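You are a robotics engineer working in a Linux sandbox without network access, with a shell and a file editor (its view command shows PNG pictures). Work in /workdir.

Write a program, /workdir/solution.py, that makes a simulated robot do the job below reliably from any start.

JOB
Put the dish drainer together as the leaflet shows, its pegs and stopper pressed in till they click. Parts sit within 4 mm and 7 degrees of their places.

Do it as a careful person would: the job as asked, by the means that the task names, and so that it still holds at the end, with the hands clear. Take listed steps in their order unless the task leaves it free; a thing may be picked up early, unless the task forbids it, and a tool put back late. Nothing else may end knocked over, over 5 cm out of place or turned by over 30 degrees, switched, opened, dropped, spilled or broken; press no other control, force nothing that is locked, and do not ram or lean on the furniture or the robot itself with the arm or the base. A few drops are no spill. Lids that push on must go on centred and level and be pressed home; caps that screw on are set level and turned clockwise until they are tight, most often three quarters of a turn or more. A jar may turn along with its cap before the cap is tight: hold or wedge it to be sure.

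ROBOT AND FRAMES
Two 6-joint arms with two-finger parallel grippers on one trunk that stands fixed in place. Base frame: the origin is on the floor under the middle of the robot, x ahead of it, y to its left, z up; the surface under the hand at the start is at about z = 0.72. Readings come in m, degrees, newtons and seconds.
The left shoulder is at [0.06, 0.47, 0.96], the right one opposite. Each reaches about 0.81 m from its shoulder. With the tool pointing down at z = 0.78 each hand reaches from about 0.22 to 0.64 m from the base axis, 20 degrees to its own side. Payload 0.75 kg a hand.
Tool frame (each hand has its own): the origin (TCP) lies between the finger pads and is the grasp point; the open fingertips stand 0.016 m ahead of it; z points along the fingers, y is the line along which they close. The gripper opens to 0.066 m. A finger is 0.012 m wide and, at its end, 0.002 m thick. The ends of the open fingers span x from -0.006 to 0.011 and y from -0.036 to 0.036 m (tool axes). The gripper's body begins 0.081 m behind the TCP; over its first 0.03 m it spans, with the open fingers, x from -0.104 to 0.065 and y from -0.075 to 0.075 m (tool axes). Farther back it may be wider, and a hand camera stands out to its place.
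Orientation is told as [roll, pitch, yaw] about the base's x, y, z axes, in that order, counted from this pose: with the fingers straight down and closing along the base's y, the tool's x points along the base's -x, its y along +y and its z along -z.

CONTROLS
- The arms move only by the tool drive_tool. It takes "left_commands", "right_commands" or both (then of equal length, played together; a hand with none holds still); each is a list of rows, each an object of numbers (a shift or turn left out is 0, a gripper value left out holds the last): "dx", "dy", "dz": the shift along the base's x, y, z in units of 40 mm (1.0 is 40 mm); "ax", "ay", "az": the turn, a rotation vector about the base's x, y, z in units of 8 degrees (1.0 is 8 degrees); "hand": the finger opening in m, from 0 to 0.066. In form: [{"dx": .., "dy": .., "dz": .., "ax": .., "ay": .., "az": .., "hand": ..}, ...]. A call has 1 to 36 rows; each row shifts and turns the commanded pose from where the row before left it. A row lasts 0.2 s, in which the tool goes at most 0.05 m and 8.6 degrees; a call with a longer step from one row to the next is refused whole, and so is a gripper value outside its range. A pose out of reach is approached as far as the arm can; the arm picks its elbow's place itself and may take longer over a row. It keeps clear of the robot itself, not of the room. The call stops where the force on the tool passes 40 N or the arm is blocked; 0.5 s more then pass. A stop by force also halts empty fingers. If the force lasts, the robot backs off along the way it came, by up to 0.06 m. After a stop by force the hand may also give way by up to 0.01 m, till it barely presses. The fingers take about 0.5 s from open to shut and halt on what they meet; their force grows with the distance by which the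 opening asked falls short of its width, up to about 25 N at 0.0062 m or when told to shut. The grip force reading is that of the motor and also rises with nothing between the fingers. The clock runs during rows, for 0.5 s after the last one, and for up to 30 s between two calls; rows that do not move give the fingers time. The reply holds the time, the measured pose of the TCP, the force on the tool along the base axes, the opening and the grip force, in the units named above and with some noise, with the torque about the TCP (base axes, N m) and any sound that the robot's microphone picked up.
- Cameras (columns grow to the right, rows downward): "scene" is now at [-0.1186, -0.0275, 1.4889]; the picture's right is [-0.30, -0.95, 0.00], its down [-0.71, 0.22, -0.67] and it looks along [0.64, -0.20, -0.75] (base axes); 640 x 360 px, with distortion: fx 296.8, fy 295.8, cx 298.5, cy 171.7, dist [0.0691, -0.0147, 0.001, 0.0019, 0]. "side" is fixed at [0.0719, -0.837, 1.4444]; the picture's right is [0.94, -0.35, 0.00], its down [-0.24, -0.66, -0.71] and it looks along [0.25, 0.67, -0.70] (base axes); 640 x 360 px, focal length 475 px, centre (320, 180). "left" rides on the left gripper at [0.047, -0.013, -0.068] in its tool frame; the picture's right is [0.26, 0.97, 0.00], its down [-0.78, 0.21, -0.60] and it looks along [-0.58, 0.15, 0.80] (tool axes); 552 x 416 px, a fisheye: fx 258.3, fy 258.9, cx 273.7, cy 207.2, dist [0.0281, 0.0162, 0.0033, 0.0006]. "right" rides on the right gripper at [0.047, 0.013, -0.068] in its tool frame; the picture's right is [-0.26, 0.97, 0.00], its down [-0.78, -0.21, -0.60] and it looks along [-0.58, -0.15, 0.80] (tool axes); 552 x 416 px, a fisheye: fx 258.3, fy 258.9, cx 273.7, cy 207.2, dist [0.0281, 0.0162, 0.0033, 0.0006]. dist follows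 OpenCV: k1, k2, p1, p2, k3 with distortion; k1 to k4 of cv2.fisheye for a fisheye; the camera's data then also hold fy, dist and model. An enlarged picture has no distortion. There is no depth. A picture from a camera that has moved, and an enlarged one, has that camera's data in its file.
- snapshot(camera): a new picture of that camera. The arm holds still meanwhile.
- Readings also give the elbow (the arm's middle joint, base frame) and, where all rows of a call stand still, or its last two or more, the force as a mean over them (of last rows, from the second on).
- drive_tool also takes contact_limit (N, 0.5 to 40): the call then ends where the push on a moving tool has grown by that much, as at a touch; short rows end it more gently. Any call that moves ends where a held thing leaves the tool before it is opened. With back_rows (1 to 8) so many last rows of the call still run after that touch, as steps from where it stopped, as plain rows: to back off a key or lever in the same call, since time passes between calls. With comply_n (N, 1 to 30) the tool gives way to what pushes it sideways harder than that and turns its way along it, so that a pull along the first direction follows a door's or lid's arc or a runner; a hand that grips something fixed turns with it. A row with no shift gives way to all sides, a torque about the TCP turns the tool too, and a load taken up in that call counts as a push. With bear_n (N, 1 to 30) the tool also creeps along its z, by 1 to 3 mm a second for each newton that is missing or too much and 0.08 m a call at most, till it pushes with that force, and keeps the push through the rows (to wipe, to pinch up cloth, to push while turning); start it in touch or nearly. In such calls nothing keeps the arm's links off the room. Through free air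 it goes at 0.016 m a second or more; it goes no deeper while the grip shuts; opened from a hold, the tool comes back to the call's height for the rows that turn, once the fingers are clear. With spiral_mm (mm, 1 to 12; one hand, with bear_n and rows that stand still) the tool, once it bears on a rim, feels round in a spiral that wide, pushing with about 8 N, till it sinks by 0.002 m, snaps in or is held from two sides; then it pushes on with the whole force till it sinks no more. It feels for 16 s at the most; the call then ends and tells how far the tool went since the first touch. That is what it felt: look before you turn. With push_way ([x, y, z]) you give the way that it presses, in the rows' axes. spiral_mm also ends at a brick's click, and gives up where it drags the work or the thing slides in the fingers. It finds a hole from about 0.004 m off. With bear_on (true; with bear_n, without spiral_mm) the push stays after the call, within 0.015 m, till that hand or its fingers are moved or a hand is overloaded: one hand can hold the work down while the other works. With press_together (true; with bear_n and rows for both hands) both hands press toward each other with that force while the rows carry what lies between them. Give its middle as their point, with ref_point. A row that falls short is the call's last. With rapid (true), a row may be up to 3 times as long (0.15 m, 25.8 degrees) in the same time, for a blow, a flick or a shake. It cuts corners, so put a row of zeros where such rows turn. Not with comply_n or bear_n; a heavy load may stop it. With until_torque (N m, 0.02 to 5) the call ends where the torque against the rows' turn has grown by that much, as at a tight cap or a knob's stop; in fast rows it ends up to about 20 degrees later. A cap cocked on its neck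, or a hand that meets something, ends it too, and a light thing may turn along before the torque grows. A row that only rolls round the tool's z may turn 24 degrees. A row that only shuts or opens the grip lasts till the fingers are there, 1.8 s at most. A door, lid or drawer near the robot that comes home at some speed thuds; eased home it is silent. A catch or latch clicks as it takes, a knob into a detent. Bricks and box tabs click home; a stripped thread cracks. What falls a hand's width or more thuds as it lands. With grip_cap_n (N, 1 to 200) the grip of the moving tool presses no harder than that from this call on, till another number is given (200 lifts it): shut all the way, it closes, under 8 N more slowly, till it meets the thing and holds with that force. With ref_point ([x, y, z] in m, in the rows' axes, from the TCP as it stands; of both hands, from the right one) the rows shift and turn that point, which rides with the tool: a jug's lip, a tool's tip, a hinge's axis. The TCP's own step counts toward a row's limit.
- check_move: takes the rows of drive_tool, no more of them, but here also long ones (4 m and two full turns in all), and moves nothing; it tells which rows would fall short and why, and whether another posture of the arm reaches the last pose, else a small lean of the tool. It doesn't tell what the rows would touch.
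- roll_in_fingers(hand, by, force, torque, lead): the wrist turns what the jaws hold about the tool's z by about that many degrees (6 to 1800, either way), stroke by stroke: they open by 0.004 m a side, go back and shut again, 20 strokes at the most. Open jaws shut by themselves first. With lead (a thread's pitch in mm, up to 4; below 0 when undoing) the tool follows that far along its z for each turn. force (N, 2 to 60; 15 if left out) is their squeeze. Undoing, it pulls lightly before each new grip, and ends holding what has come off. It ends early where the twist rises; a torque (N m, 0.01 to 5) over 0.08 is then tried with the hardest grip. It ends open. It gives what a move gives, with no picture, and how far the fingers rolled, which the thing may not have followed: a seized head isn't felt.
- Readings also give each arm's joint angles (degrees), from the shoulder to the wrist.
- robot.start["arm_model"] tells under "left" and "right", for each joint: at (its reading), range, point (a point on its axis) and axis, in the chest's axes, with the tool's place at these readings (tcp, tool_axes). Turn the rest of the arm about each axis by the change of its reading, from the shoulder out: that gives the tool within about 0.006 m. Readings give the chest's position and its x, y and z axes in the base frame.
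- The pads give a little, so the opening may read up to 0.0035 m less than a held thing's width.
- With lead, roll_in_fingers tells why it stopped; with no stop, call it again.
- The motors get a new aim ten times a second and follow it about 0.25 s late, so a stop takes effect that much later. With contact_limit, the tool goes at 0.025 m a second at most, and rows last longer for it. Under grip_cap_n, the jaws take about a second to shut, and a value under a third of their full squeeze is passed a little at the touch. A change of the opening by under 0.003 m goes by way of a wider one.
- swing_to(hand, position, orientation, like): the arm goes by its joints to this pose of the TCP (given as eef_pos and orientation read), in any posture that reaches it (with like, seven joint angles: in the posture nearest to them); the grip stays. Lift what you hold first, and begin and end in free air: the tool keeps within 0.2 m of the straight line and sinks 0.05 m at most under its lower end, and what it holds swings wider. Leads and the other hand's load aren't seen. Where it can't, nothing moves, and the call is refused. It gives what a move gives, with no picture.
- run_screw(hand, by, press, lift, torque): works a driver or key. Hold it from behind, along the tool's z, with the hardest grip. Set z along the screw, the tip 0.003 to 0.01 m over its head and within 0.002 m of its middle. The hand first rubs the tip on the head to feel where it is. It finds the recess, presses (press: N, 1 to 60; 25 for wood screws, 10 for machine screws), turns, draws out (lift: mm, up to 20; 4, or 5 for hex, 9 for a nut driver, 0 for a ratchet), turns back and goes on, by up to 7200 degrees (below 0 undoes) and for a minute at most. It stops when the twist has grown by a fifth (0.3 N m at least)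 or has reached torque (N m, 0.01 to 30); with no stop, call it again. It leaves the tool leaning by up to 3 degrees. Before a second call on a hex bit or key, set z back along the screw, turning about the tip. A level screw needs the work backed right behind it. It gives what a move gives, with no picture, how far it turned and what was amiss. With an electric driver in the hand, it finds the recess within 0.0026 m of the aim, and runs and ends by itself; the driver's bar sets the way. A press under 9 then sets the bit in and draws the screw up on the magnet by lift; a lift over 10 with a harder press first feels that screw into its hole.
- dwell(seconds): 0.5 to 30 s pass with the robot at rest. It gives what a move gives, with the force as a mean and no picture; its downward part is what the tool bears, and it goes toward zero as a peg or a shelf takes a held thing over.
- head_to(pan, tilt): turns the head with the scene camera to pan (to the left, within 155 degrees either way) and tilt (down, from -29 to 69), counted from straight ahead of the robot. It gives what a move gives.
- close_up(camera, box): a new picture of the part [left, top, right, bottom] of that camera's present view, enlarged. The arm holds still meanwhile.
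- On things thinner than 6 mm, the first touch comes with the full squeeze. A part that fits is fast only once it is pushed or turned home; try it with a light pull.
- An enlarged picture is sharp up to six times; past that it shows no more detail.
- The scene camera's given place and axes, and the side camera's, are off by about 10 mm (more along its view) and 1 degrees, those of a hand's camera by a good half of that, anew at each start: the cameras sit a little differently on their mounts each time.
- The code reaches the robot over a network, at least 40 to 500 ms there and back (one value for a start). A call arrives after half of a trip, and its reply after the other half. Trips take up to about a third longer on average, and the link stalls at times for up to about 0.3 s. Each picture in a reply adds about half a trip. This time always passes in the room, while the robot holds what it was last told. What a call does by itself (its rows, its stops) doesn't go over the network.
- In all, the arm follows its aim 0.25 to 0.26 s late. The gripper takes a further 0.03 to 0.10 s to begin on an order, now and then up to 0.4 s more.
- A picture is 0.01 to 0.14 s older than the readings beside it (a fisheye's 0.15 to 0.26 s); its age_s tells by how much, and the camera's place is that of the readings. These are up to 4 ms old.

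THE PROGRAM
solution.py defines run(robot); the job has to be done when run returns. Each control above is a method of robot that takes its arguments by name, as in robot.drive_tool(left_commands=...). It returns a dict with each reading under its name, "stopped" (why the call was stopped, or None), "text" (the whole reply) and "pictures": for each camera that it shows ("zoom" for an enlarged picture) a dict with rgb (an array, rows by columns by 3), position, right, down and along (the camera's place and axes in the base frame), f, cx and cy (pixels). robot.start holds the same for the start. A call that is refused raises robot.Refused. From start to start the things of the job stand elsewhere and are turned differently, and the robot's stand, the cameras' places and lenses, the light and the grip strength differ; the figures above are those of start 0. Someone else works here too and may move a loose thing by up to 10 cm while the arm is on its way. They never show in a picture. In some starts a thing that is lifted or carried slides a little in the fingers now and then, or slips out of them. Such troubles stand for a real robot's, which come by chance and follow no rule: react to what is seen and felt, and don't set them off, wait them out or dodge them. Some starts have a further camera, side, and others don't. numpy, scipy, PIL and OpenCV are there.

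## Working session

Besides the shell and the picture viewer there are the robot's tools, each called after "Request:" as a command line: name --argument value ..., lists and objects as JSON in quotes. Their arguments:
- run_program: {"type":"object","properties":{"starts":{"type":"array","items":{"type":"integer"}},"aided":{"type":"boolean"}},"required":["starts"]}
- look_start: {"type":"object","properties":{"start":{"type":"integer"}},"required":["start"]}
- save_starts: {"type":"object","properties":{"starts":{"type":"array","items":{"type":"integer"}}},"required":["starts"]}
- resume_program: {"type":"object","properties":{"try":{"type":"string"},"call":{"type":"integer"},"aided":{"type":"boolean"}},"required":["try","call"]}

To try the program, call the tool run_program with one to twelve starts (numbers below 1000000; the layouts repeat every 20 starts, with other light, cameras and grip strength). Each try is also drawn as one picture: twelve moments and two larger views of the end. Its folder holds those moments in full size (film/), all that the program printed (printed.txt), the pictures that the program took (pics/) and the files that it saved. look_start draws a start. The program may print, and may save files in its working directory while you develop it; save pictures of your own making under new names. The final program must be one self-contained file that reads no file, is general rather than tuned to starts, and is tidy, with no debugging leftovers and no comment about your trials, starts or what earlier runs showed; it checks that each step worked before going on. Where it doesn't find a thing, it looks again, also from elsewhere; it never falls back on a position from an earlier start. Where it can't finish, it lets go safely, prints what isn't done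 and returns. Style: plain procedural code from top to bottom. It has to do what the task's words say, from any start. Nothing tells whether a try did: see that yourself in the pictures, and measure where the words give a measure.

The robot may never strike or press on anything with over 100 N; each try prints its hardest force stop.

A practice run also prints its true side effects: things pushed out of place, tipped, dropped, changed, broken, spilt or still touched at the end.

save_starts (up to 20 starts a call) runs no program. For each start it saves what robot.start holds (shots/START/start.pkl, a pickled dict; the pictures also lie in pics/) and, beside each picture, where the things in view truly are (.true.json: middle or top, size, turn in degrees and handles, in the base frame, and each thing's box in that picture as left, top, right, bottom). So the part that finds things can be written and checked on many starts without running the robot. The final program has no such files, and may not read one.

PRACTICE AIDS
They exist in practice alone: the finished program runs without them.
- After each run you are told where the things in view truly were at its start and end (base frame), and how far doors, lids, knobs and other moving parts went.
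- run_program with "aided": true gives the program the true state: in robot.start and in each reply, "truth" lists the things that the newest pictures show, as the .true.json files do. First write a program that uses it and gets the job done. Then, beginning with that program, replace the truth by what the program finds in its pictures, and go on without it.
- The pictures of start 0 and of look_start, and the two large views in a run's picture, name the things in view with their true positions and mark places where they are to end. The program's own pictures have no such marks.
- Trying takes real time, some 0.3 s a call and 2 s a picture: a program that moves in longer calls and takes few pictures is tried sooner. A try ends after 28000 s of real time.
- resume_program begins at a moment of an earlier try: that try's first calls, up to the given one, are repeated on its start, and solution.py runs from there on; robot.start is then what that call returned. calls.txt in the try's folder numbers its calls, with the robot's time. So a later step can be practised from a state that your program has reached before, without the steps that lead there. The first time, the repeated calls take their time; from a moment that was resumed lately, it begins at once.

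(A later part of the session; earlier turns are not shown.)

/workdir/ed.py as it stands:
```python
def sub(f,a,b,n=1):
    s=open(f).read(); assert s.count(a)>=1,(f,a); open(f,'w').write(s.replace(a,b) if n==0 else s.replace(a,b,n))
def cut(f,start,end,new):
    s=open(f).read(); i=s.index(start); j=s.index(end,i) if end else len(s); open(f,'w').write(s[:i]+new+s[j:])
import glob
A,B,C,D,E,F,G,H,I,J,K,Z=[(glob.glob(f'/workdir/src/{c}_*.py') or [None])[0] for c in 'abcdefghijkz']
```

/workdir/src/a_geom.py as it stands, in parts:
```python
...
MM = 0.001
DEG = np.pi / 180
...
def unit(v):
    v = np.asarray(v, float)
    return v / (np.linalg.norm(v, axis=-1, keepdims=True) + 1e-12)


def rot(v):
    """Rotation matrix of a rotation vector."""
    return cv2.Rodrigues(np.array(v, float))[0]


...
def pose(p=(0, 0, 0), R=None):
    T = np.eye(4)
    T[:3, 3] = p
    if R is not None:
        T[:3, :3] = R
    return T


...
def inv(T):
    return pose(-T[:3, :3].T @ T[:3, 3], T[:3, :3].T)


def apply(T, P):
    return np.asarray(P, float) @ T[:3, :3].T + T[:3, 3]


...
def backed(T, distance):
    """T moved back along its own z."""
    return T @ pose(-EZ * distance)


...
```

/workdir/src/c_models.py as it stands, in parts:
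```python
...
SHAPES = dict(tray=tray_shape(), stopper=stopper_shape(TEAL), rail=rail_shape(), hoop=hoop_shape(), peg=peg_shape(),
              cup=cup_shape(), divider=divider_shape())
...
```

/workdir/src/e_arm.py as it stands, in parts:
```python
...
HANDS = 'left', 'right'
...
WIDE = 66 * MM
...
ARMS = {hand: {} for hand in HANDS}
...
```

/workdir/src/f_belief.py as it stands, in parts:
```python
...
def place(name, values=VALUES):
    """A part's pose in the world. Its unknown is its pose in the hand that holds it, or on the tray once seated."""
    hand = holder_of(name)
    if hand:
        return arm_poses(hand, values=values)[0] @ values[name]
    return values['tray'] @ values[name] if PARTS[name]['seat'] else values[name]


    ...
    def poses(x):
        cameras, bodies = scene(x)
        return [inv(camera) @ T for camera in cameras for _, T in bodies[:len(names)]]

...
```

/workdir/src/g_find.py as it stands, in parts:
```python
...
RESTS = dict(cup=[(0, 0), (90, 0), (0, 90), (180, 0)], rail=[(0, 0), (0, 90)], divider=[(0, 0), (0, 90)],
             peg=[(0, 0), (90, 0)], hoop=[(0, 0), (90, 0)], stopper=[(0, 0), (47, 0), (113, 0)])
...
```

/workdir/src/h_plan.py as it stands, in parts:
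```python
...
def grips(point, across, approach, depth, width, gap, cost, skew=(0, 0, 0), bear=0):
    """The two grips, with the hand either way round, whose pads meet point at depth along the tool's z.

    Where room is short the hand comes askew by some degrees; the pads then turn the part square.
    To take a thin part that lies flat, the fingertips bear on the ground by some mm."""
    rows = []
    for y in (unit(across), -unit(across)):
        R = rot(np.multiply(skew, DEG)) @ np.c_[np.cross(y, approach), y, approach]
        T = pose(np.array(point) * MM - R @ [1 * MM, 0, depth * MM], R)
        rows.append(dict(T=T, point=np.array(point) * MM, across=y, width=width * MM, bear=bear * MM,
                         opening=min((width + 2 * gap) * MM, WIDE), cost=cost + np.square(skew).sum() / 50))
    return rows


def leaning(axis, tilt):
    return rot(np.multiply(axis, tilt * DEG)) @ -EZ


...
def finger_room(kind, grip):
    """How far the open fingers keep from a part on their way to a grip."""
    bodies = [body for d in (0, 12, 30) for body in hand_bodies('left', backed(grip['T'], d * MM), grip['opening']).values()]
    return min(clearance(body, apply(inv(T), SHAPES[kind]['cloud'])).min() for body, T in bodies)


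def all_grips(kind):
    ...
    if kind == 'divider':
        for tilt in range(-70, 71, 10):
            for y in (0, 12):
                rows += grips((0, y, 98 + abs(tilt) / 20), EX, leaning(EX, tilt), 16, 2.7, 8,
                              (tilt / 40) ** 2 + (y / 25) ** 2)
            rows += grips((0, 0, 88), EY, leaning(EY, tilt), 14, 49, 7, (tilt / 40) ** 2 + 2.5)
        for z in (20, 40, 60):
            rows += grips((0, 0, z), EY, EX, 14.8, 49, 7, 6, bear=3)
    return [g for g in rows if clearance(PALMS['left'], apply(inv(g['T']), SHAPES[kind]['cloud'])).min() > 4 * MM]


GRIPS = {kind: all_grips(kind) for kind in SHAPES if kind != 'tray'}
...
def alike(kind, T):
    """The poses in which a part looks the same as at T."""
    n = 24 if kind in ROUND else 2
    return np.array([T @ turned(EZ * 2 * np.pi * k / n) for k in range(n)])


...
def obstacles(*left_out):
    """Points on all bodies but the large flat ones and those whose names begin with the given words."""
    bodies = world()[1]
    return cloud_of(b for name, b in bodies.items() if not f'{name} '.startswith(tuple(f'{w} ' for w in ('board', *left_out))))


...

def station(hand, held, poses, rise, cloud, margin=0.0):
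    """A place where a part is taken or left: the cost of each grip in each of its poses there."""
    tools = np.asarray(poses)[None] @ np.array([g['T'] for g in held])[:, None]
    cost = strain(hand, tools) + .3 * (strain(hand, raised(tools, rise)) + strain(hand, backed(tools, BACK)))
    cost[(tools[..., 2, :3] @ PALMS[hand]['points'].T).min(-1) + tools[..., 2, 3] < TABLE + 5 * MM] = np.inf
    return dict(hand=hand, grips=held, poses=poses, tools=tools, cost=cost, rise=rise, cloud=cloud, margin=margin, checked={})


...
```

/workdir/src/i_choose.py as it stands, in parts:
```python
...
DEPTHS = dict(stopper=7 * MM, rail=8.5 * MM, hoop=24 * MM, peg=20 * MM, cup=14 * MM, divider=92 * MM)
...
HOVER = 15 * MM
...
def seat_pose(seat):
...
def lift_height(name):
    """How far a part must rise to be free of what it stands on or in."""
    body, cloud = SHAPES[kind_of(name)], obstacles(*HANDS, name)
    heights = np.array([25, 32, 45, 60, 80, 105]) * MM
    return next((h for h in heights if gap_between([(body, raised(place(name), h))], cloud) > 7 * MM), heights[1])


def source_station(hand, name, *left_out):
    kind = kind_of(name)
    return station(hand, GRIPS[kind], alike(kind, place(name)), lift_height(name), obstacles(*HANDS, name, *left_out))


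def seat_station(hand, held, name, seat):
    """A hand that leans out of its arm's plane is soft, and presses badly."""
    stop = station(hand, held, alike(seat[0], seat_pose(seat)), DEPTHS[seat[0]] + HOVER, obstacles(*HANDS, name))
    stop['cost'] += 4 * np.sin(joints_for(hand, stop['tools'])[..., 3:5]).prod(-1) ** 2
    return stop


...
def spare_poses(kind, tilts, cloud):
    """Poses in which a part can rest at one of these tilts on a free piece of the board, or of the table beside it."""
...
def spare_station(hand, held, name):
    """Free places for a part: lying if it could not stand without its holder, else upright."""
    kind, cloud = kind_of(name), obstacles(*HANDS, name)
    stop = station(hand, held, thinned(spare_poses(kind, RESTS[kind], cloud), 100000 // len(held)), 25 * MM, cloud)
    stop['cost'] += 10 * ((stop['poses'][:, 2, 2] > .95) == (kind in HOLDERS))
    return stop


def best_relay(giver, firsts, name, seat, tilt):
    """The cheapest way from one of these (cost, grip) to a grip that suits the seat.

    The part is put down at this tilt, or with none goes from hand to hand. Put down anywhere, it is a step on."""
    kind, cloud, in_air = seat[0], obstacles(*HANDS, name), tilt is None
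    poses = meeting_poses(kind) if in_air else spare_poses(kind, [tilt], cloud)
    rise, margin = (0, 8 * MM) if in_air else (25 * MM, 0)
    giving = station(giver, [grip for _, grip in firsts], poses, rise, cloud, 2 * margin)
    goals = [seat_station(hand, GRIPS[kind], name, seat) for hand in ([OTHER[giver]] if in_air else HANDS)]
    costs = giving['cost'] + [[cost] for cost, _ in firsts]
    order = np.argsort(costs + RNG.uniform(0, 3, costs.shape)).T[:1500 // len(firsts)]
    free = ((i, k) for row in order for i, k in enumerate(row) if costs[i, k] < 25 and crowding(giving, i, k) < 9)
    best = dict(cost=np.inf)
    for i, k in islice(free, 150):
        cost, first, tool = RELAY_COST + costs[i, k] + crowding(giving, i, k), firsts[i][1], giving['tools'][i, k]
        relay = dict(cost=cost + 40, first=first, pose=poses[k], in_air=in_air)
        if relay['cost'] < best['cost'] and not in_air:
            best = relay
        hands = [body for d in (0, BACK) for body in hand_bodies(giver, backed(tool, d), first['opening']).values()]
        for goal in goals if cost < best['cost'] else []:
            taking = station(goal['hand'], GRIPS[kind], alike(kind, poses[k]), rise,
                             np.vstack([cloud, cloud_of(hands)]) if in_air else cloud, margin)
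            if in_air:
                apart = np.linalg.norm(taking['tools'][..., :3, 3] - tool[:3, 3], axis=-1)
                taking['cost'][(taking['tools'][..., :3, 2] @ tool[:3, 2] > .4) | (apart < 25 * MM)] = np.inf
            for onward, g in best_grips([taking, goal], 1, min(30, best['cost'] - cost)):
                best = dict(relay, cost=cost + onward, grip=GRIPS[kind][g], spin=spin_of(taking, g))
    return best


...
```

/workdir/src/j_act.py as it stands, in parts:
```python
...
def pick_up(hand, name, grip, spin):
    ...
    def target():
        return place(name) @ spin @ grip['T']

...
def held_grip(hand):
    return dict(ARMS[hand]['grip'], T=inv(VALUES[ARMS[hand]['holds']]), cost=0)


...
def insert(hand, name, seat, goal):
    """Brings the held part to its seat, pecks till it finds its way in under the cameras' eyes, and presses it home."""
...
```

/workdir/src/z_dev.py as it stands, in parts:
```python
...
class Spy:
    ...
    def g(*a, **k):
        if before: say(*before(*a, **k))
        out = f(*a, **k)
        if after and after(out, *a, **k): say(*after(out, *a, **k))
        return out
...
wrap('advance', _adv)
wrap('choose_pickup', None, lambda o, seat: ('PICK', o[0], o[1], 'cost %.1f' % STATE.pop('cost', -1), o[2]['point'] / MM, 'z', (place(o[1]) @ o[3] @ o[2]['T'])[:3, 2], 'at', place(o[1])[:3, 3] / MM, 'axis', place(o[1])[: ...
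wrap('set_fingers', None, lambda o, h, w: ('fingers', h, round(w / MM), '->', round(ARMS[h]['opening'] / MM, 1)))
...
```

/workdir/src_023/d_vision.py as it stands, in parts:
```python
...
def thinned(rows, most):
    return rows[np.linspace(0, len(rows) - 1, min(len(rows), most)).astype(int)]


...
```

```bash
cd /workdir && cat > /tmp/e7.py <<'EOF'
import sys; sys.path.insert(0,'/workdir')
from ed import *
cut(H,"    rows = []\n    for y in (unit(across)","def leaning",'''    rows, point = [], np.array(point) * MM
    for y in (unit(across), -unit(across)):
        square = np.c_[np.cross(y, approach), y, approach]
        taking, holding = (pose(point - R @ [1 * MM, 0, depth * MM], R)
                           for R in (rot(np.multiply(skew, DEG)) @ square, square))
        rows.append(dict(taking=taking, holding=holding, point=point, across=y, width=width * MM, bear=bear * MM,
                         opening=min((width + 2 * gap) * MM, WIDE), cost=cost + np.square(skew).sum() / 50))
    return rows


''')
sub(H,"backed(grip['T'], d * MM)","backed(grip['taking'], d * MM)")
sub(H,"apply(inv(g['T']), SHAPES[kind]['cloud'])","apply(inv(g['holding']), SHAPES[kind]['cloud'])")
sub(H,'''def station(hand, held, poses, rise, cloud, margin=0.0):
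    """A place where a part is taken or left: the cost of each grip in each of its poses there."""
    tools = np.asarray(poses)[None] @ np.array([g['T'] for g in held])[:, None]''','''def station(hand, stage, held, poses, rise, cloud, margin=0.0):
    """A place where the hand is 'taking' or 'holding' a part: the cost of each grip in each of its poses there."""
    tools = np.asarray(poses)[None] @ np.array([g[stage] for g in held])[:, None]''')
sub(I,"    return station(hand, GRIPS[kind], alike(kind, place(name)), lift_height(name), obstacles(*HANDS, name, *left_out))",
"    cloud = obstacles(*HANDS, name, *left_out)\n    return station(hand, 'taking', GRIPS[kind], alike(kind, place(name)), lift_height(name), cloud)")
sub(I,"    stop = station(hand, held, alike(seat[0], seat_pose(seat)), DEPTHS[seat[0]] + HOVER, obstacles(*HANDS, name))",
"    poses, rise = alike(seat[0], seat_pose(seat)), DEPTHS[seat[0]] + HOVER\n    stop = station(hand, 'holding', held, poses, rise, obstacles(*HANDS, name))")
sub(I,"    stop = station(hand, held, thinned(spare_poses(kind, RESTS[kind], cloud), 100000 // len(held)), 25 * MM, cloud)",
"    poses = thinned(spare_poses(kind, RESTS[kind], cloud), 100000 // len(held))\n    stop = station(hand, 'holding', held, poses, 25 * MM, cloud)")
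sub(I,"stop['cost'] += 10 * ((stop['poses'][:, 2, 2]","stop['cost'] += 10 * ((poses[:, 2, 2]")
sub(I,"giving = station(giver, [grip","giving = station(giver, 'holding', [grip")
sub(I,"taking = station(goal['hand'], GRIPS[kind]","taking = station(goal['hand'], 'taking', GRIPS[kind]")
sub(J,"spin @ grip['T']","spin @ grip['taking']")
sub(J,"dict(ARMS[hand]['grip'], T=inv(","dict(ARMS[hand]['grip'], holding=inv(")
sub(Z,"o[2]['T']","o[2]['taking']")
sub(Z,"STATE.pop('cost', -1)","STATE.get('cost', -1)")
EOF
python /tmp/e7.py; grep -n "\['T'\]" src/*.py; (timeout 570 python dry.py 14 12 7 > /tmp/d1.txt 2>&1 & timeout 570 python dry.py 2 3 16 19 > /tmp/d2.txt 2>&1; wait); cat /tmp/d1.txt /tmp/d2.txt | cut -c1-400; grep -h -E "PICK|PUTDOWN|HANDOVER|INSERT" /tmp/dry14.txt | head -12 | cut -c1-170;  grep -h -E "PICK|PUTDOWN|HANDOVER|INSERT" /tmp/dry2.txt | head -5 | cut -c1-170
```

```text
14 True 232 calls 251 pics 809 s; cpu 35 {'HANDOVER': 1, 'DRAW': 1} 
12 True 242 calls 265 pics 836 s; cpu 87 {'HANDOVER': 3, 'DRAW': 1} 
7 True 248 calls 280 pics 846 s; cpu 162 {'PUTDOWN': 3} 
2 True 233 calls 261 pics 826 s; cpu 95 {'HANDOVER': 1, 'PUTDOWN': 1} 
3 True 237 calls 266 pics 827 s; cpu 68 {'HANDOVER': 2, 'PUTDOWN': 1} 
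16 True 222 calls 248 pics 771 s; cpu 34 {'HANDOVER': 1} 
19 True 220 calls 248 pics 751 s; cpu 45 {'HANDOVER': 1} 
[0 0s] PICK right stopper 1 cost 0.2 [ 0.  0. 19.] z [ 0.1   0.03 -0.99] at [ -88.75 -339.31   -1.08] axis [ 0.01 -0.    1.  ]
[5 15s] INSERT right stopper 1 z [ 0.07  0.07 -0.99] q [ 34.  50.  69.   1.  55. -10.]
[13 48s] PICK left rail 2 cost 2.6 [ 0.   15.   14.64] z [ 0.02 -0.5  -0.86] at [-165.27  134.99   -0.19] axis [-0.  0.  1.]
[19 70s] INSERT left rail 2 z [ 0.   -0.5  -0.87] q [-38.  61.  51. -30.  52.  69.]
[33 111s] PICK right rail 1 cost 6.7 [ 0.   75.   14.64] z [-0.03 -0.49 -0.87] at [-224.67 -243.23  -10.01] axis [ 0.01 -0.01  1.  ]
[39 133s] INSERT right rail 1 z [ 0.    0.5  -0.87] q [ 30.  64.  46.  30.  58. 107.]
[49 172s] PICK left hoop 4 cost 1.9 [ 0.  0. 95.] z [ 0.42  0.51 -0.75] at [-83.13 280.96  -0.01] axis [ 0.01 -0.01  1.  ]
[55 194s] INSERT left hoop 4 z [ 0.5  -0.43 -0.75] q [-53.  58.  48.  13.  34. 112.]
[67 236s] PICK left hoop 3 cost 1.3 [ 0.  0. 95.] z [ 0.46  0.35 -0.81] at [-44.62 280.47  -0.03] axis [ 0. -0.  1.]
[72 252s] INSERT left hoop 3 z [ 0.34 -0.47 -0.81] q [-48.  54.  53.  -7.  38. 132.]
[81 281s] PICK left hoop 5 cost 0.9 [ 0.  0. 95.] z [ 0.3   0.36 -0.88] at [ -7.1  281.17   0.04] axis [ 0.01 -0.01  1.  ]
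[86 297s] INSERT left hoop 5 z [ 0.34 -0.32 -0.88] q [-47.  52.  54.   2.  46. 129.]
[0 0s] PICK right stopper 1 cost 11.0 [ 0.  0. 21.] z [ 0.42 -0.47 -0.78] at [ 129.64 -307.18   -3.32] axis [0.78 0.02 0.63]
[5 19s] PUTDOWN right [-164.48 -464.3    -2.62] [-0.41 -0.6   0.68]
[10 40s] PICK right stopper 1 cost 0.1 [ 0.  0. 19.] z [ 0.41  0.6  -0.68] at [-164.54 -464.27   -4.64] axis [-0.41 -0.6   0.68]
[15 57s] INSERT right stopper 1 z [-0. -0. -1.] q [39. 46. 79.  0. 55. -6.]
[24 95s] PICK left rail 2 cost 1.0 [ 0.   15.   13.21] z [-0.   -0.18 -0.98] at [-165.67  134.93    0.37] axis [0.01 0.01 1.  ]
```

```bash
cd /workdir; ls; wc -l src/*.py; cat src/k_run.py src/z_dev.py
```

```text
an1.py
an2.py
an3.py
an4.py
an5.py
an6.py
an7.py
an8.py
ba2.py
ba_base.py
ba_f.py
ba_fing.py
ba_p.py
cal.py
cm.py
cr.py
cr2.py
dev.py
dg.py
dry.py
e1.py
e2.py
e3.py
e30.py
e31.py
e4.py
e5.py
e6.py
ed.py
exp
exp1.py
exp2.py
exp3.py
exp4.py
explib.py
explib2.py
fd.py
fda.sh
fr.py
fr2.py
fr3.py
fr4.py
fr5.py
fr6.py
ins.py
jl.py
keys.py
kin.py
lc.py
ld.py
lk.py
mont.py
mos.py
mv.py
o1.txt
o2.txt
pics
pk.py
pl.py
plan.py
rd.py
runs
sba.py
seg.sh
shots
simstart.py
solution.py
src
src_017
src_018
src_023
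src_old
start0
sv.py
t.py
truthlib.py
tv.py
vis0.py
viscore.py
worlds
    95 src/a_geom.py
   138 src/b_shape.py
   110 src/c_models.py
   255 src/d_vision.py
   158 src/e_arm.py
   237 src/f_belief.py
   287 src/g_find.py
   319 src/h_plan.py
   178 src/i_choose.py
   318 src/j_act.py
   205 src/k_run.py
   117 src/z_dev.py
  2417 total


# ---------------------------------------------------------------- the job

def calibrate(hand):
    """Learns where this hand's camera and fingers truly are, from views of the fingers and the tray."""
    s, verdicts = SIDE[hand], []
    doubt_hand(hand)
    for x, y, yaw, tilt, opening in ((-.12, .17, 0, 0, 66), (-.1, .12, 40, 20, 40), (-.05, .12, -50, 25, 18)):
        R = about(2, (RNG.uniform(-4, 4) - 50 * s) * DEG) @ about(1, -tilt * DEG) @ about(2, yaw * s * DEG) @ DOWN
        travel(hand, pose([x, y * s, .17], R), opening * MM)
        pic = take_picture(hand)
        for names in [hand + ' finger 1', hand + ' finger -1'], ['tray']:
            verdicts += absorb([pic], names).values()
    park(hand)
    ARMS[hand]['calibrated'] = verdicts.count('seen') >= len(verdicts) - 1 and verdicts[-1] == 'seen'


def survey():
    """Looks over the table from the head, with the arms out of the way, for whatever is missing."""
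    first = not STATE['framed']
    for hand in HANDS:
        if first:
            swing(hand, solve_joints(hand, pose([.33, .6 * SIDE[hand], 1.05], DOWN)))
        else:
            park(hand)
    if first:
        STATE['robot'].head_to(pan=-3 + RNG.uniform(-2, 2), tilt=52)
    pic = survey_picture()
    if not PARTS['tray']['known']:
        find_tray(pic)
    if not FIXTURES:
        find_leaflet(pic)
    find_parts(pic, table_spots(), not first)
    STATE['surveyed'] = not missing(*KIT)


def get_ready():
    if not PARTS['tray']['known']:
        survey()
    for hand in HANDS:
        if not ARMS[hand]['calibrated']:
            calibrate(hand)
        if not ARMS[hand]['calibrated']:
            raise Trouble(f"the {hand} hand's camera does not make out its fingers and the tray")


def look_closer(spot):
    """Searches round a spot with a hand's camera."""
    for hand in sorted(HANDS, key=lambda h: np.linalg.norm(apply(VALUES['robot'], shoulder(h)) - spot)):
        if watch(hand, box(spot + EZ * .02, (.04, .04, .03)), tool_pose(OTHER[hand])):
            return find_parts(take_picture(hand, box(spot + EZ * .04, (.16, .16, .1))), [spot], True)


def look_in_seat(seat):
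    """A part that has gone missing may have dropped into its seat."""
    name, T = missing(seat[0])[0], seat_pose(seat)
    last_seen = VALUES.get(name, T)
    believe(name, T, part_spread(seat[0], T, (1.5, 1.5, 3), 3))
    PARTS[name]['known'] = True
    if absorb([take_picture('scene', corners(name, 25 * MM))], [name])[name] != 'seen':
        forget(name)
        VALUES[name] = last_seen


def take_stock(seat):
    """Makes sure of where the loose parts are. The hands go looking for any that the head does not see."""
    for name in loose_parts('stopper', 'rail', 'cup'):
        if not see(name, ['scene']):
            forget(name)
    if STATE['surveyed'] and loose_parts(seat[0]):
        return
    for hand in HANDS:
        park(hand)
    if missing(seat[0]):
        look_in_seat(seat)
    if missing(*KIT):
        survey()
    last_seen = [place(name)[:3, 3] for name in missing(*KIT) if name in VALUES] or [np.zeros(3)]
    for k, spot in enumerate(sorted(table_spots(), key=lambda spot: np.linalg.norm(spot - last_seen, axis=1).min())[:30]):
        if missing(*KIT) and (k < 5 or not loose_parts(seat[0])):
            look_closer(spot)
    STATE['surveyed'] = True


def advance(seat):
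    """Takes the next step towards filling a seat."""
    hand = next((hand for hand in HANDS if ARMS[hand]['holds']), None)
    if hand and seat[0] in ROUND and STATE['snapped']:
        return leave_in_seat(hand, ARMS[hand]['holds'], seat, [hand, 'scene'])
    if not PARTS['tray']['known']:
        return survey()
    if hand is None:
        take_stock(seat)
        for name in loose_parts(seat[0]):
            if seat[0] not in ROUND and sits_well(name, seat):
                return note_seated(name, seat, place(name))
        return pick_up(*choose_pickup(seat))
    if ARMS[hand]['unsure'] or kind_of(ARMS[hand]['holds']) != seat[0]:
        return set_aside(hand)
    name, grip = ARMS[hand]['holds'], held_grip(hand)
    goal = seat_station(hand, [grip], name, seat)
    cost, k = best_pose(goal, 0)
    relay = choose_relay(hand, [(0, grip)], name, seat) if cost > RELAY_COST + 3 else dict(cost=np.inf)
    if relay['cost'] < cost:
        return hand_over(hand, relay) if relay['in_air'] else put_down(hand, relay['pose'])
    if cost == np.inf:
        raise Trouble(f'the {hand} hand cannot bring the {name} to its seat')
    insert(hand, name, seat, goal['poses'][k])


def fill(seat):
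    for _ in range(8):
        if not part_in(seat):
            advance(seat)
    if not part_in(seat):
        raise Trouble(f'no {seat[0]} gets to its seat')


def recover():
    """After a trouble: notes what the hands still hold, and takes them out of tight places."""
    for hand in HANDS:
        arm = ARMS[hand]
        if arm['holds'] and not is_holding(hand):
            believe(arm['holds'], place(arm['holds']), pose_spread(0, 0))
            forget(arm['holds'])
            arm['holds'] = None
    for hand in sorted(HANDS, key=lambda h: bool(ARMS[h]['holds'])) if STATE['framed'] else []:
        arm, name = ARMS[hand], ARMS[hand]['holds']
        tight = gap_between(moving_bodies(hand, arm['q'], arm['opening']), obstacles(hand, name)) < 10 * MM
        if not name and arm['grip'] and (tight or not STATE['surveyed']):
            set_fingers(hand, max(arm['opening'], arm['grip']['opening']))
            glide(hand, backed(tool_pose(hand), BACK * .7), 5 * MM)
        elif name and tight and not (kind_of(name) in ROUND and STATE['snapped']):
            glide(hand, raised(tool_pose(hand), lift_height(name)), 3 * MM)
    for hand in HANDS:
        if not ARMS[hand]['holds'] and STATE['framed']:
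            park(hand)
    for hand in HANDS:
        if ARMS[hand]['holds'] and ARMS[hand]['unsure']:
            ARMS[hand]['unsure'] = not see(ARMS[hand]['holds'], [hand, 'scene'])


def check_assembly():
    """With the hands clear, looks once more at the parts that no click holds; frees the seat of any that sits badly."""
    for hand in HANDS:
        park(hand)
    for seat in SEATS[::-1]:
        name = part_in(seat)
        if name and seat[0] in ('hoop', 'cup', 'divider'):
            doubt_part(name, .5, 1)
            if not see(name, ['scene'], landmarks(seat)):
                forget(name)
            elif not sits_well(name, seat):
                believe(name, place(name), part_spread(seat[0], place(name), 2, 3))
                PARTS[name]['seat'] = None


def clear_hand(hand):
    if ARMS[hand]['holds']:
        set_aside(hand)
    park(hand)


def attempt(step, *arguments):
    """Does a step, and tells whether it went without trouble."""
    try:
        step(*arguments)
        return True
    except (Trouble, STATE['robot'].Refused) as trouble:
        print('Trouble:', trouble)
        return False


def persist(times, step, *arguments):
    """Tries a step up to so many times, tidying up after each trouble; tells whether it worked."""
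    for _ in range(times):
        if attempt(step, *arguments):
            return True
        if not attempt(recover):
            attempt(recover)
    return False


def assemble():
    """Fills the seats in the leaflet's order, and tells whether all the parts sit well in the end."""
    for _ in range(3):
        if not all(persist(8, fill, seat) for seat in SEATS) or not persist(3, check_assembly):
            return False
        if all(part_in(seat) for seat in SEATS):
            return True
    return False


def run(robot):
    STATE.update(robot=robot, framed=False, surveyed=False, snapped=False)
    PARTS.update({name: dict(kind=name.split()[0], known=False, seat=None)
                  for name in ['tray'] + [f'{kind} {i + 1}' for kind, count in KIT.items() for i in range(count)]})
    start_beliefs(robot.start)
    if persist(4, get_ready) and assemble():
        print('The dish drainer is put together.')
        return
    for hand in HANDS if STATE['framed'] else []:
        persist(2, clear_hand, hand)
    print('Not done:', ', '.join(f'{kind} {i + 1}' for kind, i in SEATS if not part_in((kind, i))) or 'the last check')


# ---- development hooks
import pickle, time, os, sys, zlib
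np.set_printoptions(precision=2, suppress=True, linewidth=220)
DEV = dict(n=0, pics=0, calls=0, log=[], t0=time.process_time(), clock=0)
class Spy:
    def __init__(s, r): s.r = r; s.start = r.start; s.Refused = r.Refused
    def __getattr__(s, n):
        def f(**kw):
            if DEV['clock'] > DEV.get('cap', 1700): raise RuntimeError('time cap')
            r = getattr(s.r, n)(**kw); DEV['calls'] += 1
            if 'clock' in r: DEV['clock'] = r['clock']
            if 'truth' in r: DEV['truth'] = list({(t['name'], tuple(np.round(t['centre'], 2))): t for t in (DEV.get('truth', []) if n == 'close_up' else []) + r['truth']}.values())
            if any('out of reach' in k for k in r): say('REACH', [v for k, v in r.items() if 'out of reach' in k])
            if r.get('heard') or r.get('stopped'): say(n, 'HEARD', r.get('heard'), 'STOPPED', r.get('stopped'))
            for p in r.get('pictures', {}).values(): DEV['pics'] += 1; p['no'] = DEV['pics']
            DEV['log'].append((n, kw, {k: v for k, v in r.items() if k != 'pictures'}))
            return r
        return f
def say(*a): print(f"[{DEV['calls']} {DEV['clock']:.0f}s]", *a, flush=True)
def devstate():
    return dict(V=dict(VALUES), S=dict(SLOTS), P=PARTS, F=[(([k for k in HOLDERS if HOLDERS[k] is s] or ['leaflet'])[0], T) for s, T in FIXTURES], A=ARMS,
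                ST={k: v for k, v in STATE.items() if k not in ('robot', 'survey', 'first survey')})
def devload(d):
    for a, b in ((VALUES, d['V']), (SLOTS, d['S']), (PARTS, d['P']), (ARMS, d['A'])): a.clear(); a.update(b)
    STATE.update(d['ST']); FIXTURES[:] = [(HOLDERS.get(k, LEAFLET), T) for k, T in d['F']]
def meta(p): return {k: v for k, v in p.items() if k not in ('rgb', 'smooth') and not isinstance(k, tuple)}
def keep_look(n, pics, names):
    if DEV.get('save', True):
        os.makedirs('looks', exist_ok=True)
        jp = [cv2.imencode('.jpg', np.ascontiguousarray(p['rgb'][:, :, ::-1]), [1, 96, cv2.IMWRITE_JPEG_SAMPLING_FACTOR, cv2.IMWRITE_JPEG_SAMPLING_FACTOR_444])[1] for p in pics]
        open(f"looks/{n}.pkl", 'wb').write(zlib.compress(pickle.dumps(dict(devstate(), pics=[meta(p) for p in pics], jp=jp, names=names, truth=DEV.get('truth'))), 1))
_survey_picture = survey_picture
def survey_picture():
    p = _survey_picture(); DEV['s'] = DEV.get('s', 0) + 1; keep_look(f"s{DEV['s']}", [p], []); say('survey', DEV['s']); return p
_absorb, _match, _follow = absorb, match, follow
def match(pics, names):
    r = _match(pics, names); DEV['res'].append((names, r)); return r
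def absorb(pics, names, *a, **k):
    DEV['n'] += 1; DEV['res'] = []; t0 = time.process_time()
    if pics[0]['rgb'].shape[1] < 900: keep_look(DEV['n'], pics, names)
    before = {h: tool_pose(h) for h in HANDS}
    out = _absorb(pics, names, *a, **k)
    n, r = DEV['res'][0]
    s = ' '.join(f"{pics[t['view']]['camera'][0]}:{n[t['thing']].replace(' ','')}={t['good'].sum()}/{len(t['good'])}" for t in r['terms'])
    d = ' '.join(f"{h[0]}{np.linalg.norm(x[:3]) / MM:.1f}mm/{np.linalg.norm(x[3:]) / DEG:.2f}" for h in HANDS for x in [difference(tool_pose(h), before[h])] if any(p['camera'] == h for p in pics))
    say(f"L{DEV['n']}", s, f"odd {r['odd']:.1f}", d, ' '.join(f'{k}:{v.upper()}' for k, v in out.items() if v != 'seen'), f'{time.process_time() - t0:.1f}s')
    DEV['log'].append(('look', DEV['n'], {h: (ARMS[h]['q'], joint_errors(h, ARMS[h]['q'], VALUES), tool_pose(h)) for h in HANDS}))
    DEV['res'] = []
    return out
def follow(hand, path, *a, **k):
    q0 = ARMS[hand]['q']; out = _follow(hand, path, *a, **k)
    DEV['log'].append(('follow', hand, (q0, np.array(path), ARMS[hand]['q'], np.zeros((2, 6)))))
    return out
def wrap(fn, before=None, after=None):
    f = globals()[fn]
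    def g(*a, **k):
        if before: say(*before(*a, **k))
        out = f(*a, **k)
        if after and after(out, *a, **k): say(*after(out, *a, **k))
        return out
    globals()[fn] = g
def fitline():
    h = next((h for h in HANDS if ARMS[h]['holds']), None); seat = DEV.get('seat')
    if not h or not seat: return ''
    n = ARMS[h]['holds']; m = misfit(n, seat) / MM
    return f"{m.round(1).ravel()} tilt {(place(n)[:2, 2] / DEG).round(1)}" if abs(m[:, :2]).max() < 30 else ''
def last_force(h): return next(r for n, _, r in DEV['log'][::-1] if n == 'drive_tool')[h + '_contact_force']
def _adv(seat): DEV['seat'] = seat; return '=====', seat
wrap('advance', _adv)
wrap('choose_pickup', None, lambda o, seat: ('PICK', o[0], o[1], 'cost %.1f' % STATE.get('cost', -1), o[2]['point'] / MM, 'z', (place(o[1]) @ o[3] @ o[2]['taking'])[:3, 2], 'at', place(o[1])[:3, 3] / MM, 'axis', place(o[1])[:3, 2]))
wrap('set_fingers', None, lambda o, h, w: ('fingers', h, round(w / MM), '->', round(ARMS[h]['opening'] / MM, 1)))
wrap('peck', None, lambda o, h, st, goal, *a, **k: ('PECK' if ARMS[h]['holds'] and (st - goal)[2, 3] > 12 * MM else 'peck', fitline() or (inv(goal) @ tool_pose(h))[:3, 3] / MM))
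_swing = swing
def swing(h, q):
    before = chain(h, ARMS[h]['q'])[0]; _swing(h, q); d = difference(chain(h, ARMS[h]['q'])[0], before) / np.repeat([MM, DEG], 3)
    if abs(d).max() > 2: say('SWING moved', h, d)
wrap('steady_slant', None, lambda o, *a: ('slant', o))
wrap('push', None, lambda o, h, goal, f: ('push', f, fitline(), last_force(h)))
wrap('see_held', None, lambda o, *a, **k: ('held', fitline()))
wrap('hand_over', lambda h, r: ('HANDOVER', h, round(r['cost'], 1), r['grip']['point'] / MM))
wrap('put_down', lambda h, T: ('PUTDOWN', h, T[:3, 3] / MM, T[:3, 2]))
wrap('insert', lambda h, n, seat, G: ('INSERT', h, n, 'z', (G @ inv(VALUES[n]))[:3, 2], 'q', (joints_for(h, G @ inv(VALUES[n])) / DEG).round(0)))
wrap('survey', None, lambda o: ('surveyed; missing', [n for n, p in PARTS.items() if not p['known']]))
wrap('look_closer', lambda s: ('LOOKCLOSER', s))
wrap('set_aside', lambda h: ('SETASIDE', h))
wrap('draw_tray_nearer', lambda h, *a: ('DRAW', h, VALUES['tray'][:2, 3] / MM))
wrap('leave_in_seat', None, lambda o, h, n, seat, c: ('SEATED', n, (misfit(n, seat) / MM).round(1).ravel(), 'tilt', (place(n)[:2, 2] / DEG).round(1), 'tray', (VALUES['tray'][:2, 3] / MM).round(1), round(rotvec(VALUES['tray'][:3, :3])[2] / DEG, 1)))
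wrap('find_path', None, lambda o, *a: ('path', len(o)) if len(o) > 4 else ())
wrap('recover', lambda: ('RECOVER',))
wrap('check_assembly', lambda: ('CHECK',))
def assemble():
    bad = 0
    for seat in SEATS:
        if not all(bearers(seat)): continue
        if not persist(4, fill, seat):
            print('GAVE UP', seat); bad += 1
            for hand in HANDS: persist(2, clear_hand, hand)
            if bad > 1 or any(ARMS[h]['holds'] for h in HANDS): return False
    return persist(2, check_assembly) and all(part_in(seat) for seat in SEATS)
_say = say; LINES = []
def say(*a):
    LINES.append(f"[{DEV['calls']} {DEV['clock']:.0f}s] " + ' '.join(str(x) for x in a)); DEV['out'].write(LINES[-1] + '\n'); DEV['out'].flush()
DEV['out'] = sys.stdout
_print = print
def print(*a, **k):
    if DEV['out'] is not sys.stdout: say('PRINT', *a)
    _print(*([f"[{DEV['calls']} {DEV['clock']:.0f}s]"] if DEV['out'] is not sys.stdout else []), *a, **k)
_run = run
def run(robot):
    DEV['out'] = open('out.txt', 'w')
    try: _run(Spy(robot))
    except Exception:
        import traceback; print(traceback.format_exc()[-900:])
    finally:
        open('log.pkl', 'wb').write(zlib.compress(pickle.dumps([(n, a, {k: v for k, v in b.items() if k != 'text'} if isinstance(b, dict) else b) for n, a, b in DEV['log']]))); print('cpu', round(time.process_time() - DEV['t0']))
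```

```bash
cd /workdir; cat src/j_act.py
```

```text
# ---------------------------------------------------------------- handling the parts

DOUBTS = (2.5, 5), (6, 10), (12, 18)
COMFORTABLE_REACH, PULL = .56, 43 * MM


def holes_off(pic, name):
    """A rail looks much the same a hole or two farther along; tells by how many holes its belief is off."""
    cameras, bodies = world()
    body, T = bodies.pop(name)

    def merit(k):
        U = T @ pose(EY * k * PITCH)
        result = fit([pic], lambda x: ([cameras[pic['camera']]], [(body, nudged(U, x)), *bodies.values()]),
                     part_spread('rail', U, 1, .7), [0], False)
        return 2 * result['good'][0] - result['seen'][0] + 15 * (k == 0)

    return max(range(-3, 4), key=merit)


def see(name, cameras, helpers=(), points=None):
    """Looks at a part and at others that help to judge its place, with ever more doubt about any that is amiss.

    Tells whether the part is where it should be, or at least hidden."""
    pics = [take_picture(camera, corners(name, 25 * MM) if points is None else points) for camera in cameras]
    names = [*helpers, name]
    doubts = {n: list(DOUBTS if n in (name, 'tray') else DOUBTS[:1]) for n in names}
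    while True:
        amiss = next((n for n, verdict in absorb(pics, names).items() if verdict == 'amiss'), None)
        if amiss is None:
            break
        if doubts[amiss]:
            doubt_part(amiss, *doubts[amiss].pop(0))
            if PARTS[amiss]['seat']:
                doubt_part('tray', *DOUBTS[0])
        elif amiss == name:
            return False
        elif names == [amiss, name] and holder_of(name):
            forget('tray')
            raise Trouble('the tray is not where it was')
        else:
            names.remove(amiss)
    k = kind_of(name) == 'rail' and 'scene' in cameras and holes_off(pics[cameras.index('scene')], name)
    if k:
        VALUES[name] = VALUES[name] @ pose(EY * k * PITCH)
        doubt_part(name, *DOUBTS[0])
    return not k or absorb(pics, names)[name] != 'amiss'


def see_loose(name, cameras, helpers=()):
    if not see(name, cameras, helpers):
        if not holder_of(name):
            refute(name)
        raise Trouble(f'the {name} is not where it was')


def is_holding(hand):
    arm = ARMS[hand]
    return arm['opening'] > .8 * MM and -5 * MM < arm['opening'] - arm['grip']['width'] < 3.5 * MM


def see_held(hand, cameras, helpers=(), points=None, slip=(.2, .5)):
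    name = ARMS[hand]['holds']
    doubt_part(name, *slip)
    if not is_holding(hand) or not see(name, cameras, helpers, points):
        ARMS[hand]['unsure'] = True
        raise Trouble(f'the {name} has slipped in the {hand} hand')


def set_fingers(hand, opening):
    rows = [dict(hand=min(float(opening), WIDE)), dict(dz=0), dict(dz=0)]
    take_readings(STATE['robot'].drive_tool(**{hand + '_commands': rows}))


def peck(hand, start, goal, back, step):
    """Draws back along a direction, and goes from start to goal so that every joint takes up its play on the way."""
    path = straight_line(hand, start, goal, step)
    change = path[-1] - joints_for(hand, start)
    slack = np.where(change > 0, 1, -1) * np.maximum(.35 * DEG - abs(change), 0)
    first = joints_for(hand, start) - slack
    clear = joints_for(hand, shifted(tool_pose(hand), back * max(0, (start - tool_pose(hand))[:3, 3] @ back)))
    path = path - np.outer(np.clip(1 - np.arange(1, len(path) + 1) / (.5 * len(path)), 0, 1), slack)
    follow(hand, np.vstack([(ARMS[hand]['q'] + clear) / 2, clear, first, first, path]))


def pick_up(hand, name, grip, spin):
    """Takes a part from where it stands, or from the other hand."""
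    arm, giver = ARMS[hand], holder_of(name)

    def target():
        return place(name) @ spin @ grip['taking']

    if not giver:
        make_way(hand, [target(), backed(target(), BACK)])
    arm['failed'].append(joints_for(hand, target()))
    arm['grip'] = grip
    travel(hand, backed(target(), BACK), grip['opening'])
    see_loose(name, [hand, giver or 'scene'], [] if giver else neighbours(name))
    if np.linalg.norm(difference(backed(target(), BACK), tool_pose(hand)) * [1, 1, 1, .1, .1, .1]) > 30 * MM:
        raise Trouble(f'the {name} has been moved')
    if hand_gap(hand, target(), grip['opening'], obstacles(hand, name)) + grip['bear'] < -2 * MM:
        raise Trouble(f'there is no room to take the {name} this way')
    glide(hand, backed(target(), 22 * MM))
    see_loose(name, [hand])
    bias = target()[:3, 2] * grip['bear']
    for tolerance in (2, 2.4, 2.8, 4):
        aim = shifted(target(), bias)
        peck(hand, backed(aim, 20 * MM), aim, -aim[:3, 2], 4 * MM)
        bias += .6 * np.clip((target() - tool_pose(hand))[:3, 3], -4 * MM, 4 * MM)
        see_loose(name, [hand])
        miss = difference(inv(target()) @ tool_pose(hand), np.eye(4))
        if abs(miss[:3]).max() < tolerance * MM and np.linalg.norm(miss[3:]) < 1.3 * tolerance * DEG:
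            break
    else:
        raise Trouble(f'the {hand} hand does not get to the {name}')
    in_hand, rise = inv(tool_pose(hand)) @ place(name) @ spin, lift_height(name)
    set_fingers(hand, 0)
    if not is_holding(hand):
        doubt_part(name, *DOUBTS[1])
        raise Trouble(f'the {hand} hand has missed the {name}')
    if giver:
        set_fingers(giver, ARMS[giver]['grip']['opening'])
        ARMS[giver]['holds'] = None
    arm.update(holds=name, unsure=False)
    pads, square = apply(in_hand, grip['point']), turn_between(in_hand[:3, :3] @ grip['across'], EY)
    believe(name, pose(pads * [1, 0, 1], square) @ pose(-pads) @ in_hand, np.zeros((6, 6)))
    doubt_part(name, 1, 2.5)
    if giver:
        glide(giver, backed(tool_pose(giver), BACK), 6 * MM)
    else:
        glide(hand, raised(tool_pose(hand), rise), 4 * MM)
    see_held(hand, [hand])
    arm['failed'].pop()
    STATE['snapped'] = False


def let_go(hand):
    arm = ARMS[hand]
    name, T = arm['holds'], place(arm['holds'])
    set_fingers(hand, arm['grip']['opening'])
    arm['holds'] = None
    believe(name, T, part_spread(kind_of(name), T, 1.2, 2))


def put_down(hand, T):
    """Sets the held part down at a free place."""
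    name = ARMS[hand]['holds']
    make_way(hand, [T @ inv(VALUES[name]), raised(T, .08) @ inv(VALUES[name])])
    travel(hand, raised(T, 25 * MM) @ inv(VALUES[name]))
    doubt_part(name, .7, 1.5)
    see(name, [hand, 'scene'])
    glide(hand, raised(T, -2 * MM) @ inv(VALUES[name]), 2.5 * MM)
    let_go(hand)
    glide(hand, backed(tool_pose(hand), BACK), 6 * MM)
    doubt_part(name, *DOUBTS[0])
    see_loose(name, [hand, 'scene'])


def held_grip(hand):
    return dict(ARMS[hand]['grip'], holding=inv(VALUES[ARMS[hand]['holds']]), cost=0)


def set_aside(hand):
    """Puts the held part down wherever that is easy."""
    name = ARMS[hand]['holds']
    spare = spare_station(hand, [held_grip(hand)], name)
    cost, k = best_pose(spare, 0)
    if cost == np.inf:
        raise Trouble(f'there is no room to put the {name} down')
    put_down(hand, spare['poses'][k])


def hand_over(giver, relay):
    name, taker = ARMS[giver]['holds'], OTHER[giver]
    tool = relay['pose'] @ inv(VALUES[name])
    make_way(giver, [tool])
    travel(giver, tool)
    see_held(giver, [giver, 'scene'], slip=(.7, 1.5))
    pick_up(taker, name, relay['grip'], relay['spin'])


def misfit(name, seat):
    """How far each foot of a part is from where it would be in the seat."""
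    kind, T = seat[0], place(name)
    return apply(T, FEET[kind]) - apply(nearest_alike(kind, seat_pose(seat), T), FEET[kind])


def sits_well(name, seat):
    return (np.linalg.norm(misfit(name, seat), axis=1).max() < 3.2 * MM
            and angle(place(name)[:3, 2], seat_pose(seat)[:3, 2]) < 5.5 * DEG)


def tool_over(name, seat, height):
    """The pose of the tool that has the held part this high over its place in the seat."""
    return raised(nearest_alike(seat[0], seat_pose(seat), place(name)), height) @ inv(VALUES[name])


def push(hand, goal, force):
    """Goes to a pose nearby, and bears straight down with about this force if it is held up."""
    start, q = ARMS[hand]['q'], joints_for(hand, goal)
    step = q - start - jacobian(hand, q)[2] * force / STIFFNESS
    way = np.sign(step) * (abs(step) > .1 * DEG)
    rows = 4 + int(np.linalg.norm(difference(goal, tool_pose(hand))[:3]) / (2.5 * MM))
    send(hand, [start + step * min(1, k / rows) + lead(hand, q, way) for k in range(1, rows + 3)])


def press_home(hand, name, seat):
    """Takes a part that has found its way in down to the bottom, pressing harder only where it sticks."""
    clicks, force, step = seat[0] in ROUND, 1.0, 4 * MM
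    height = misfit(name, seat)[:, 2].mean()
    while not STATE['snapped'] and force < (4 if height > DEPTHS[seat[0]] - 3.5 * MM else 16 if clicks else 7):
        push(hand, tool_over(name, seat, max(height - step, -1.5 * MM)), force)
        sunk = height - misfit(name, seat)[:, 2].mean()
        height -= sunk
        if height < 1.5 * MM and force > 2 and not clicks:
            break
        if sunk < 1.5 * MM or height < 1.5 * MM:
            force += 2
        step = np.clip(2 * sunk, 2.5 * MM, 5 * MM if clicks else 16 * MM)
    relax(hand)
    doubt_part('tray', .3, .5)


def draw_tray_nearer(hand, name, seat):
    """Slides a tray that stands too far off along the board, by the rail that has just gone in."""
    start = tool_pose(hand)
    push(hand, shifted(tool_over(name, seat, 0), -EX * (PULL + VALUES['tray'][0, 3])), 5)
    relax(hand)
    VALUES['tray'] = shifted(VALUES['tray'], (tool_pose(hand) - start)[:3, 3] * [1, 1, 0])
    doubt_part('tray', 4, 6)


def landmarks(seat):
    """What a seat is judged by: the parts that bear it, or else the tray and the far rail."""
    return bearers(seat) if seat[0] == 'hoop' else ['tray', *(bearers(seat) or filter(None, [part_in(('rail', 1))]))]


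def steady_slant(hand, point):
    """The way up from a held point along which the arm gives most; coming down along it, the point lands best."""
    q, to_world = ARMS[hand]['q'], VALUES['robot']
    _, _, points, axes = chain(hand, q)
    motions = np.cross(axes, apply(inv(to_world), point) - points) @ to_world[:3, :3].T
    give = motions[:, 2] / STIFFNESS @ motions
    return np.r_[np.clip(.55 * give[:2] / give[2], -.45, .45), 1]


def insert(hand, name, seat, goal):
    """Brings the held part to its seat, pecks till it finds its way in under the cameras' eyes, and presses it home."""
    kind, arm, depth = seat[0], ARMS[hand], DEPTHS[seat[0]]
    hover = raised(goal, depth + HOVER) @ inv(VALUES[name])

    def round_feet(size):
        return np.vstack([box(p, size) for p in apply(raised(seat_pose(seat), depth + 4 * MM), FEET[kind])])

    def have_a_look(*slip):
        see_held(hand, cameras, landmarks(seat), np.vstack([corners(name, 8 * MM), round_feet((.06, .06, .03))]), slip)

    def come_down(height, offset):
        """Gives the miss at the end."""
        touch = shifted(tool_over(name, seat, depth), offset)
        peck(hand, shifted(touch, slant * 12 * MM), shifted(touch, slant * height), EZ, 2 * MM)
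        return misfit(name, seat).mean(0) - EZ * depth - slant * max(height, 0)

    def goes_in():
        for _ in range(2):
            off = misfit(name, seat)
            if not STATE['snapped'] and (off[:, 2].mean() > depth - MM or abs(off[:, :2]).max() > 2.8 * MM):
                return False
            press_home(hand, name, seat)
            if STATE['snapped']:
                return True
            have_a_look(1, 2)
            if kind not in ROUND and misfit(name, seat)[:, 2].max() < 2 * MM:
                return True
        return misfit(name, seat)[:, 2].max() < .45 * depth

    cameras = [hand, 'scene'] + [OTHER[hand]] * watch(OTHER[hand], round_feet((.02, .02, .004)), hover)
    arm['failed'].append(joints_for(hand, hover))
    travel(hand, hover)
    have_a_look(.7, 1.5)
    slant, bias, probe, landings = steady_slant(hand, place(name)[:3, 3]), np.zeros(3), np.zeros(3), []
    for attempt in range(10):
        if kind == 'hoop' or attempt % 2 == 0:
            bias = np.clip(bias - .4 * come_down(4 * MM, bias), -3 * MM, 3 * MM)
            have_a_look(*((.4, 2) if attempt else (.2, .5)))
        landings.append(come_down(-5 * MM, bias + probe) - probe)
        if goes_in():
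            break
        probe = np.clip(RNG.normal(-.7 * np.mean(landings[-4:], 0), .4 * MM), -2 * MM, 2 * MM) * [1, 1, 0]
    else:
        raise Trouble(f'the {name} does not find its way in')
    for _ in range(3 if seat == ('rail', 0) and -VALUES['robot'][0, 3] > COMFORTABLE_REACH else 0):
        if VALUES['tray'][0, 3] > 6 * MM - PULL:
            draw_tray_nearer(hand, name, seat)
            have_a_look(1, 1.5)
            press_home(hand, name, seat)
    leave_in_seat(hand, name, seat, cameras)
    arm['failed'].pop()


def note_seated(name, seat, T):
    PARTS[name]['seat'] = seat
    believe(name, inv(VALUES['tray']) @ T, part_spread(seat[0], T, .4, .6))


def leave_in_seat(hand, name, seat, cameras):
    """Lets go of a part, and notes it as seated if it has clicked or is seen to sit well."""
    let_go(hand)
    if seat[0] in ROUND and STATE['snapped']:
        note_seated(name, seat, seat_pose(seat))
    glide(hand, backed(tool_pose(hand), BACK), 6 * MM)
    if not PARTS[name]['seat']:
        see_loose(name, cameras, landmarks(seat))
        if not sits_well(name, seat) or seat[0] in ROUND and misfit(name, seat)[0, 2] > .8 * MM:
            raise Trouble(f'the {name} does not sit well')
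        note_seated(name, seat, place(name))
```

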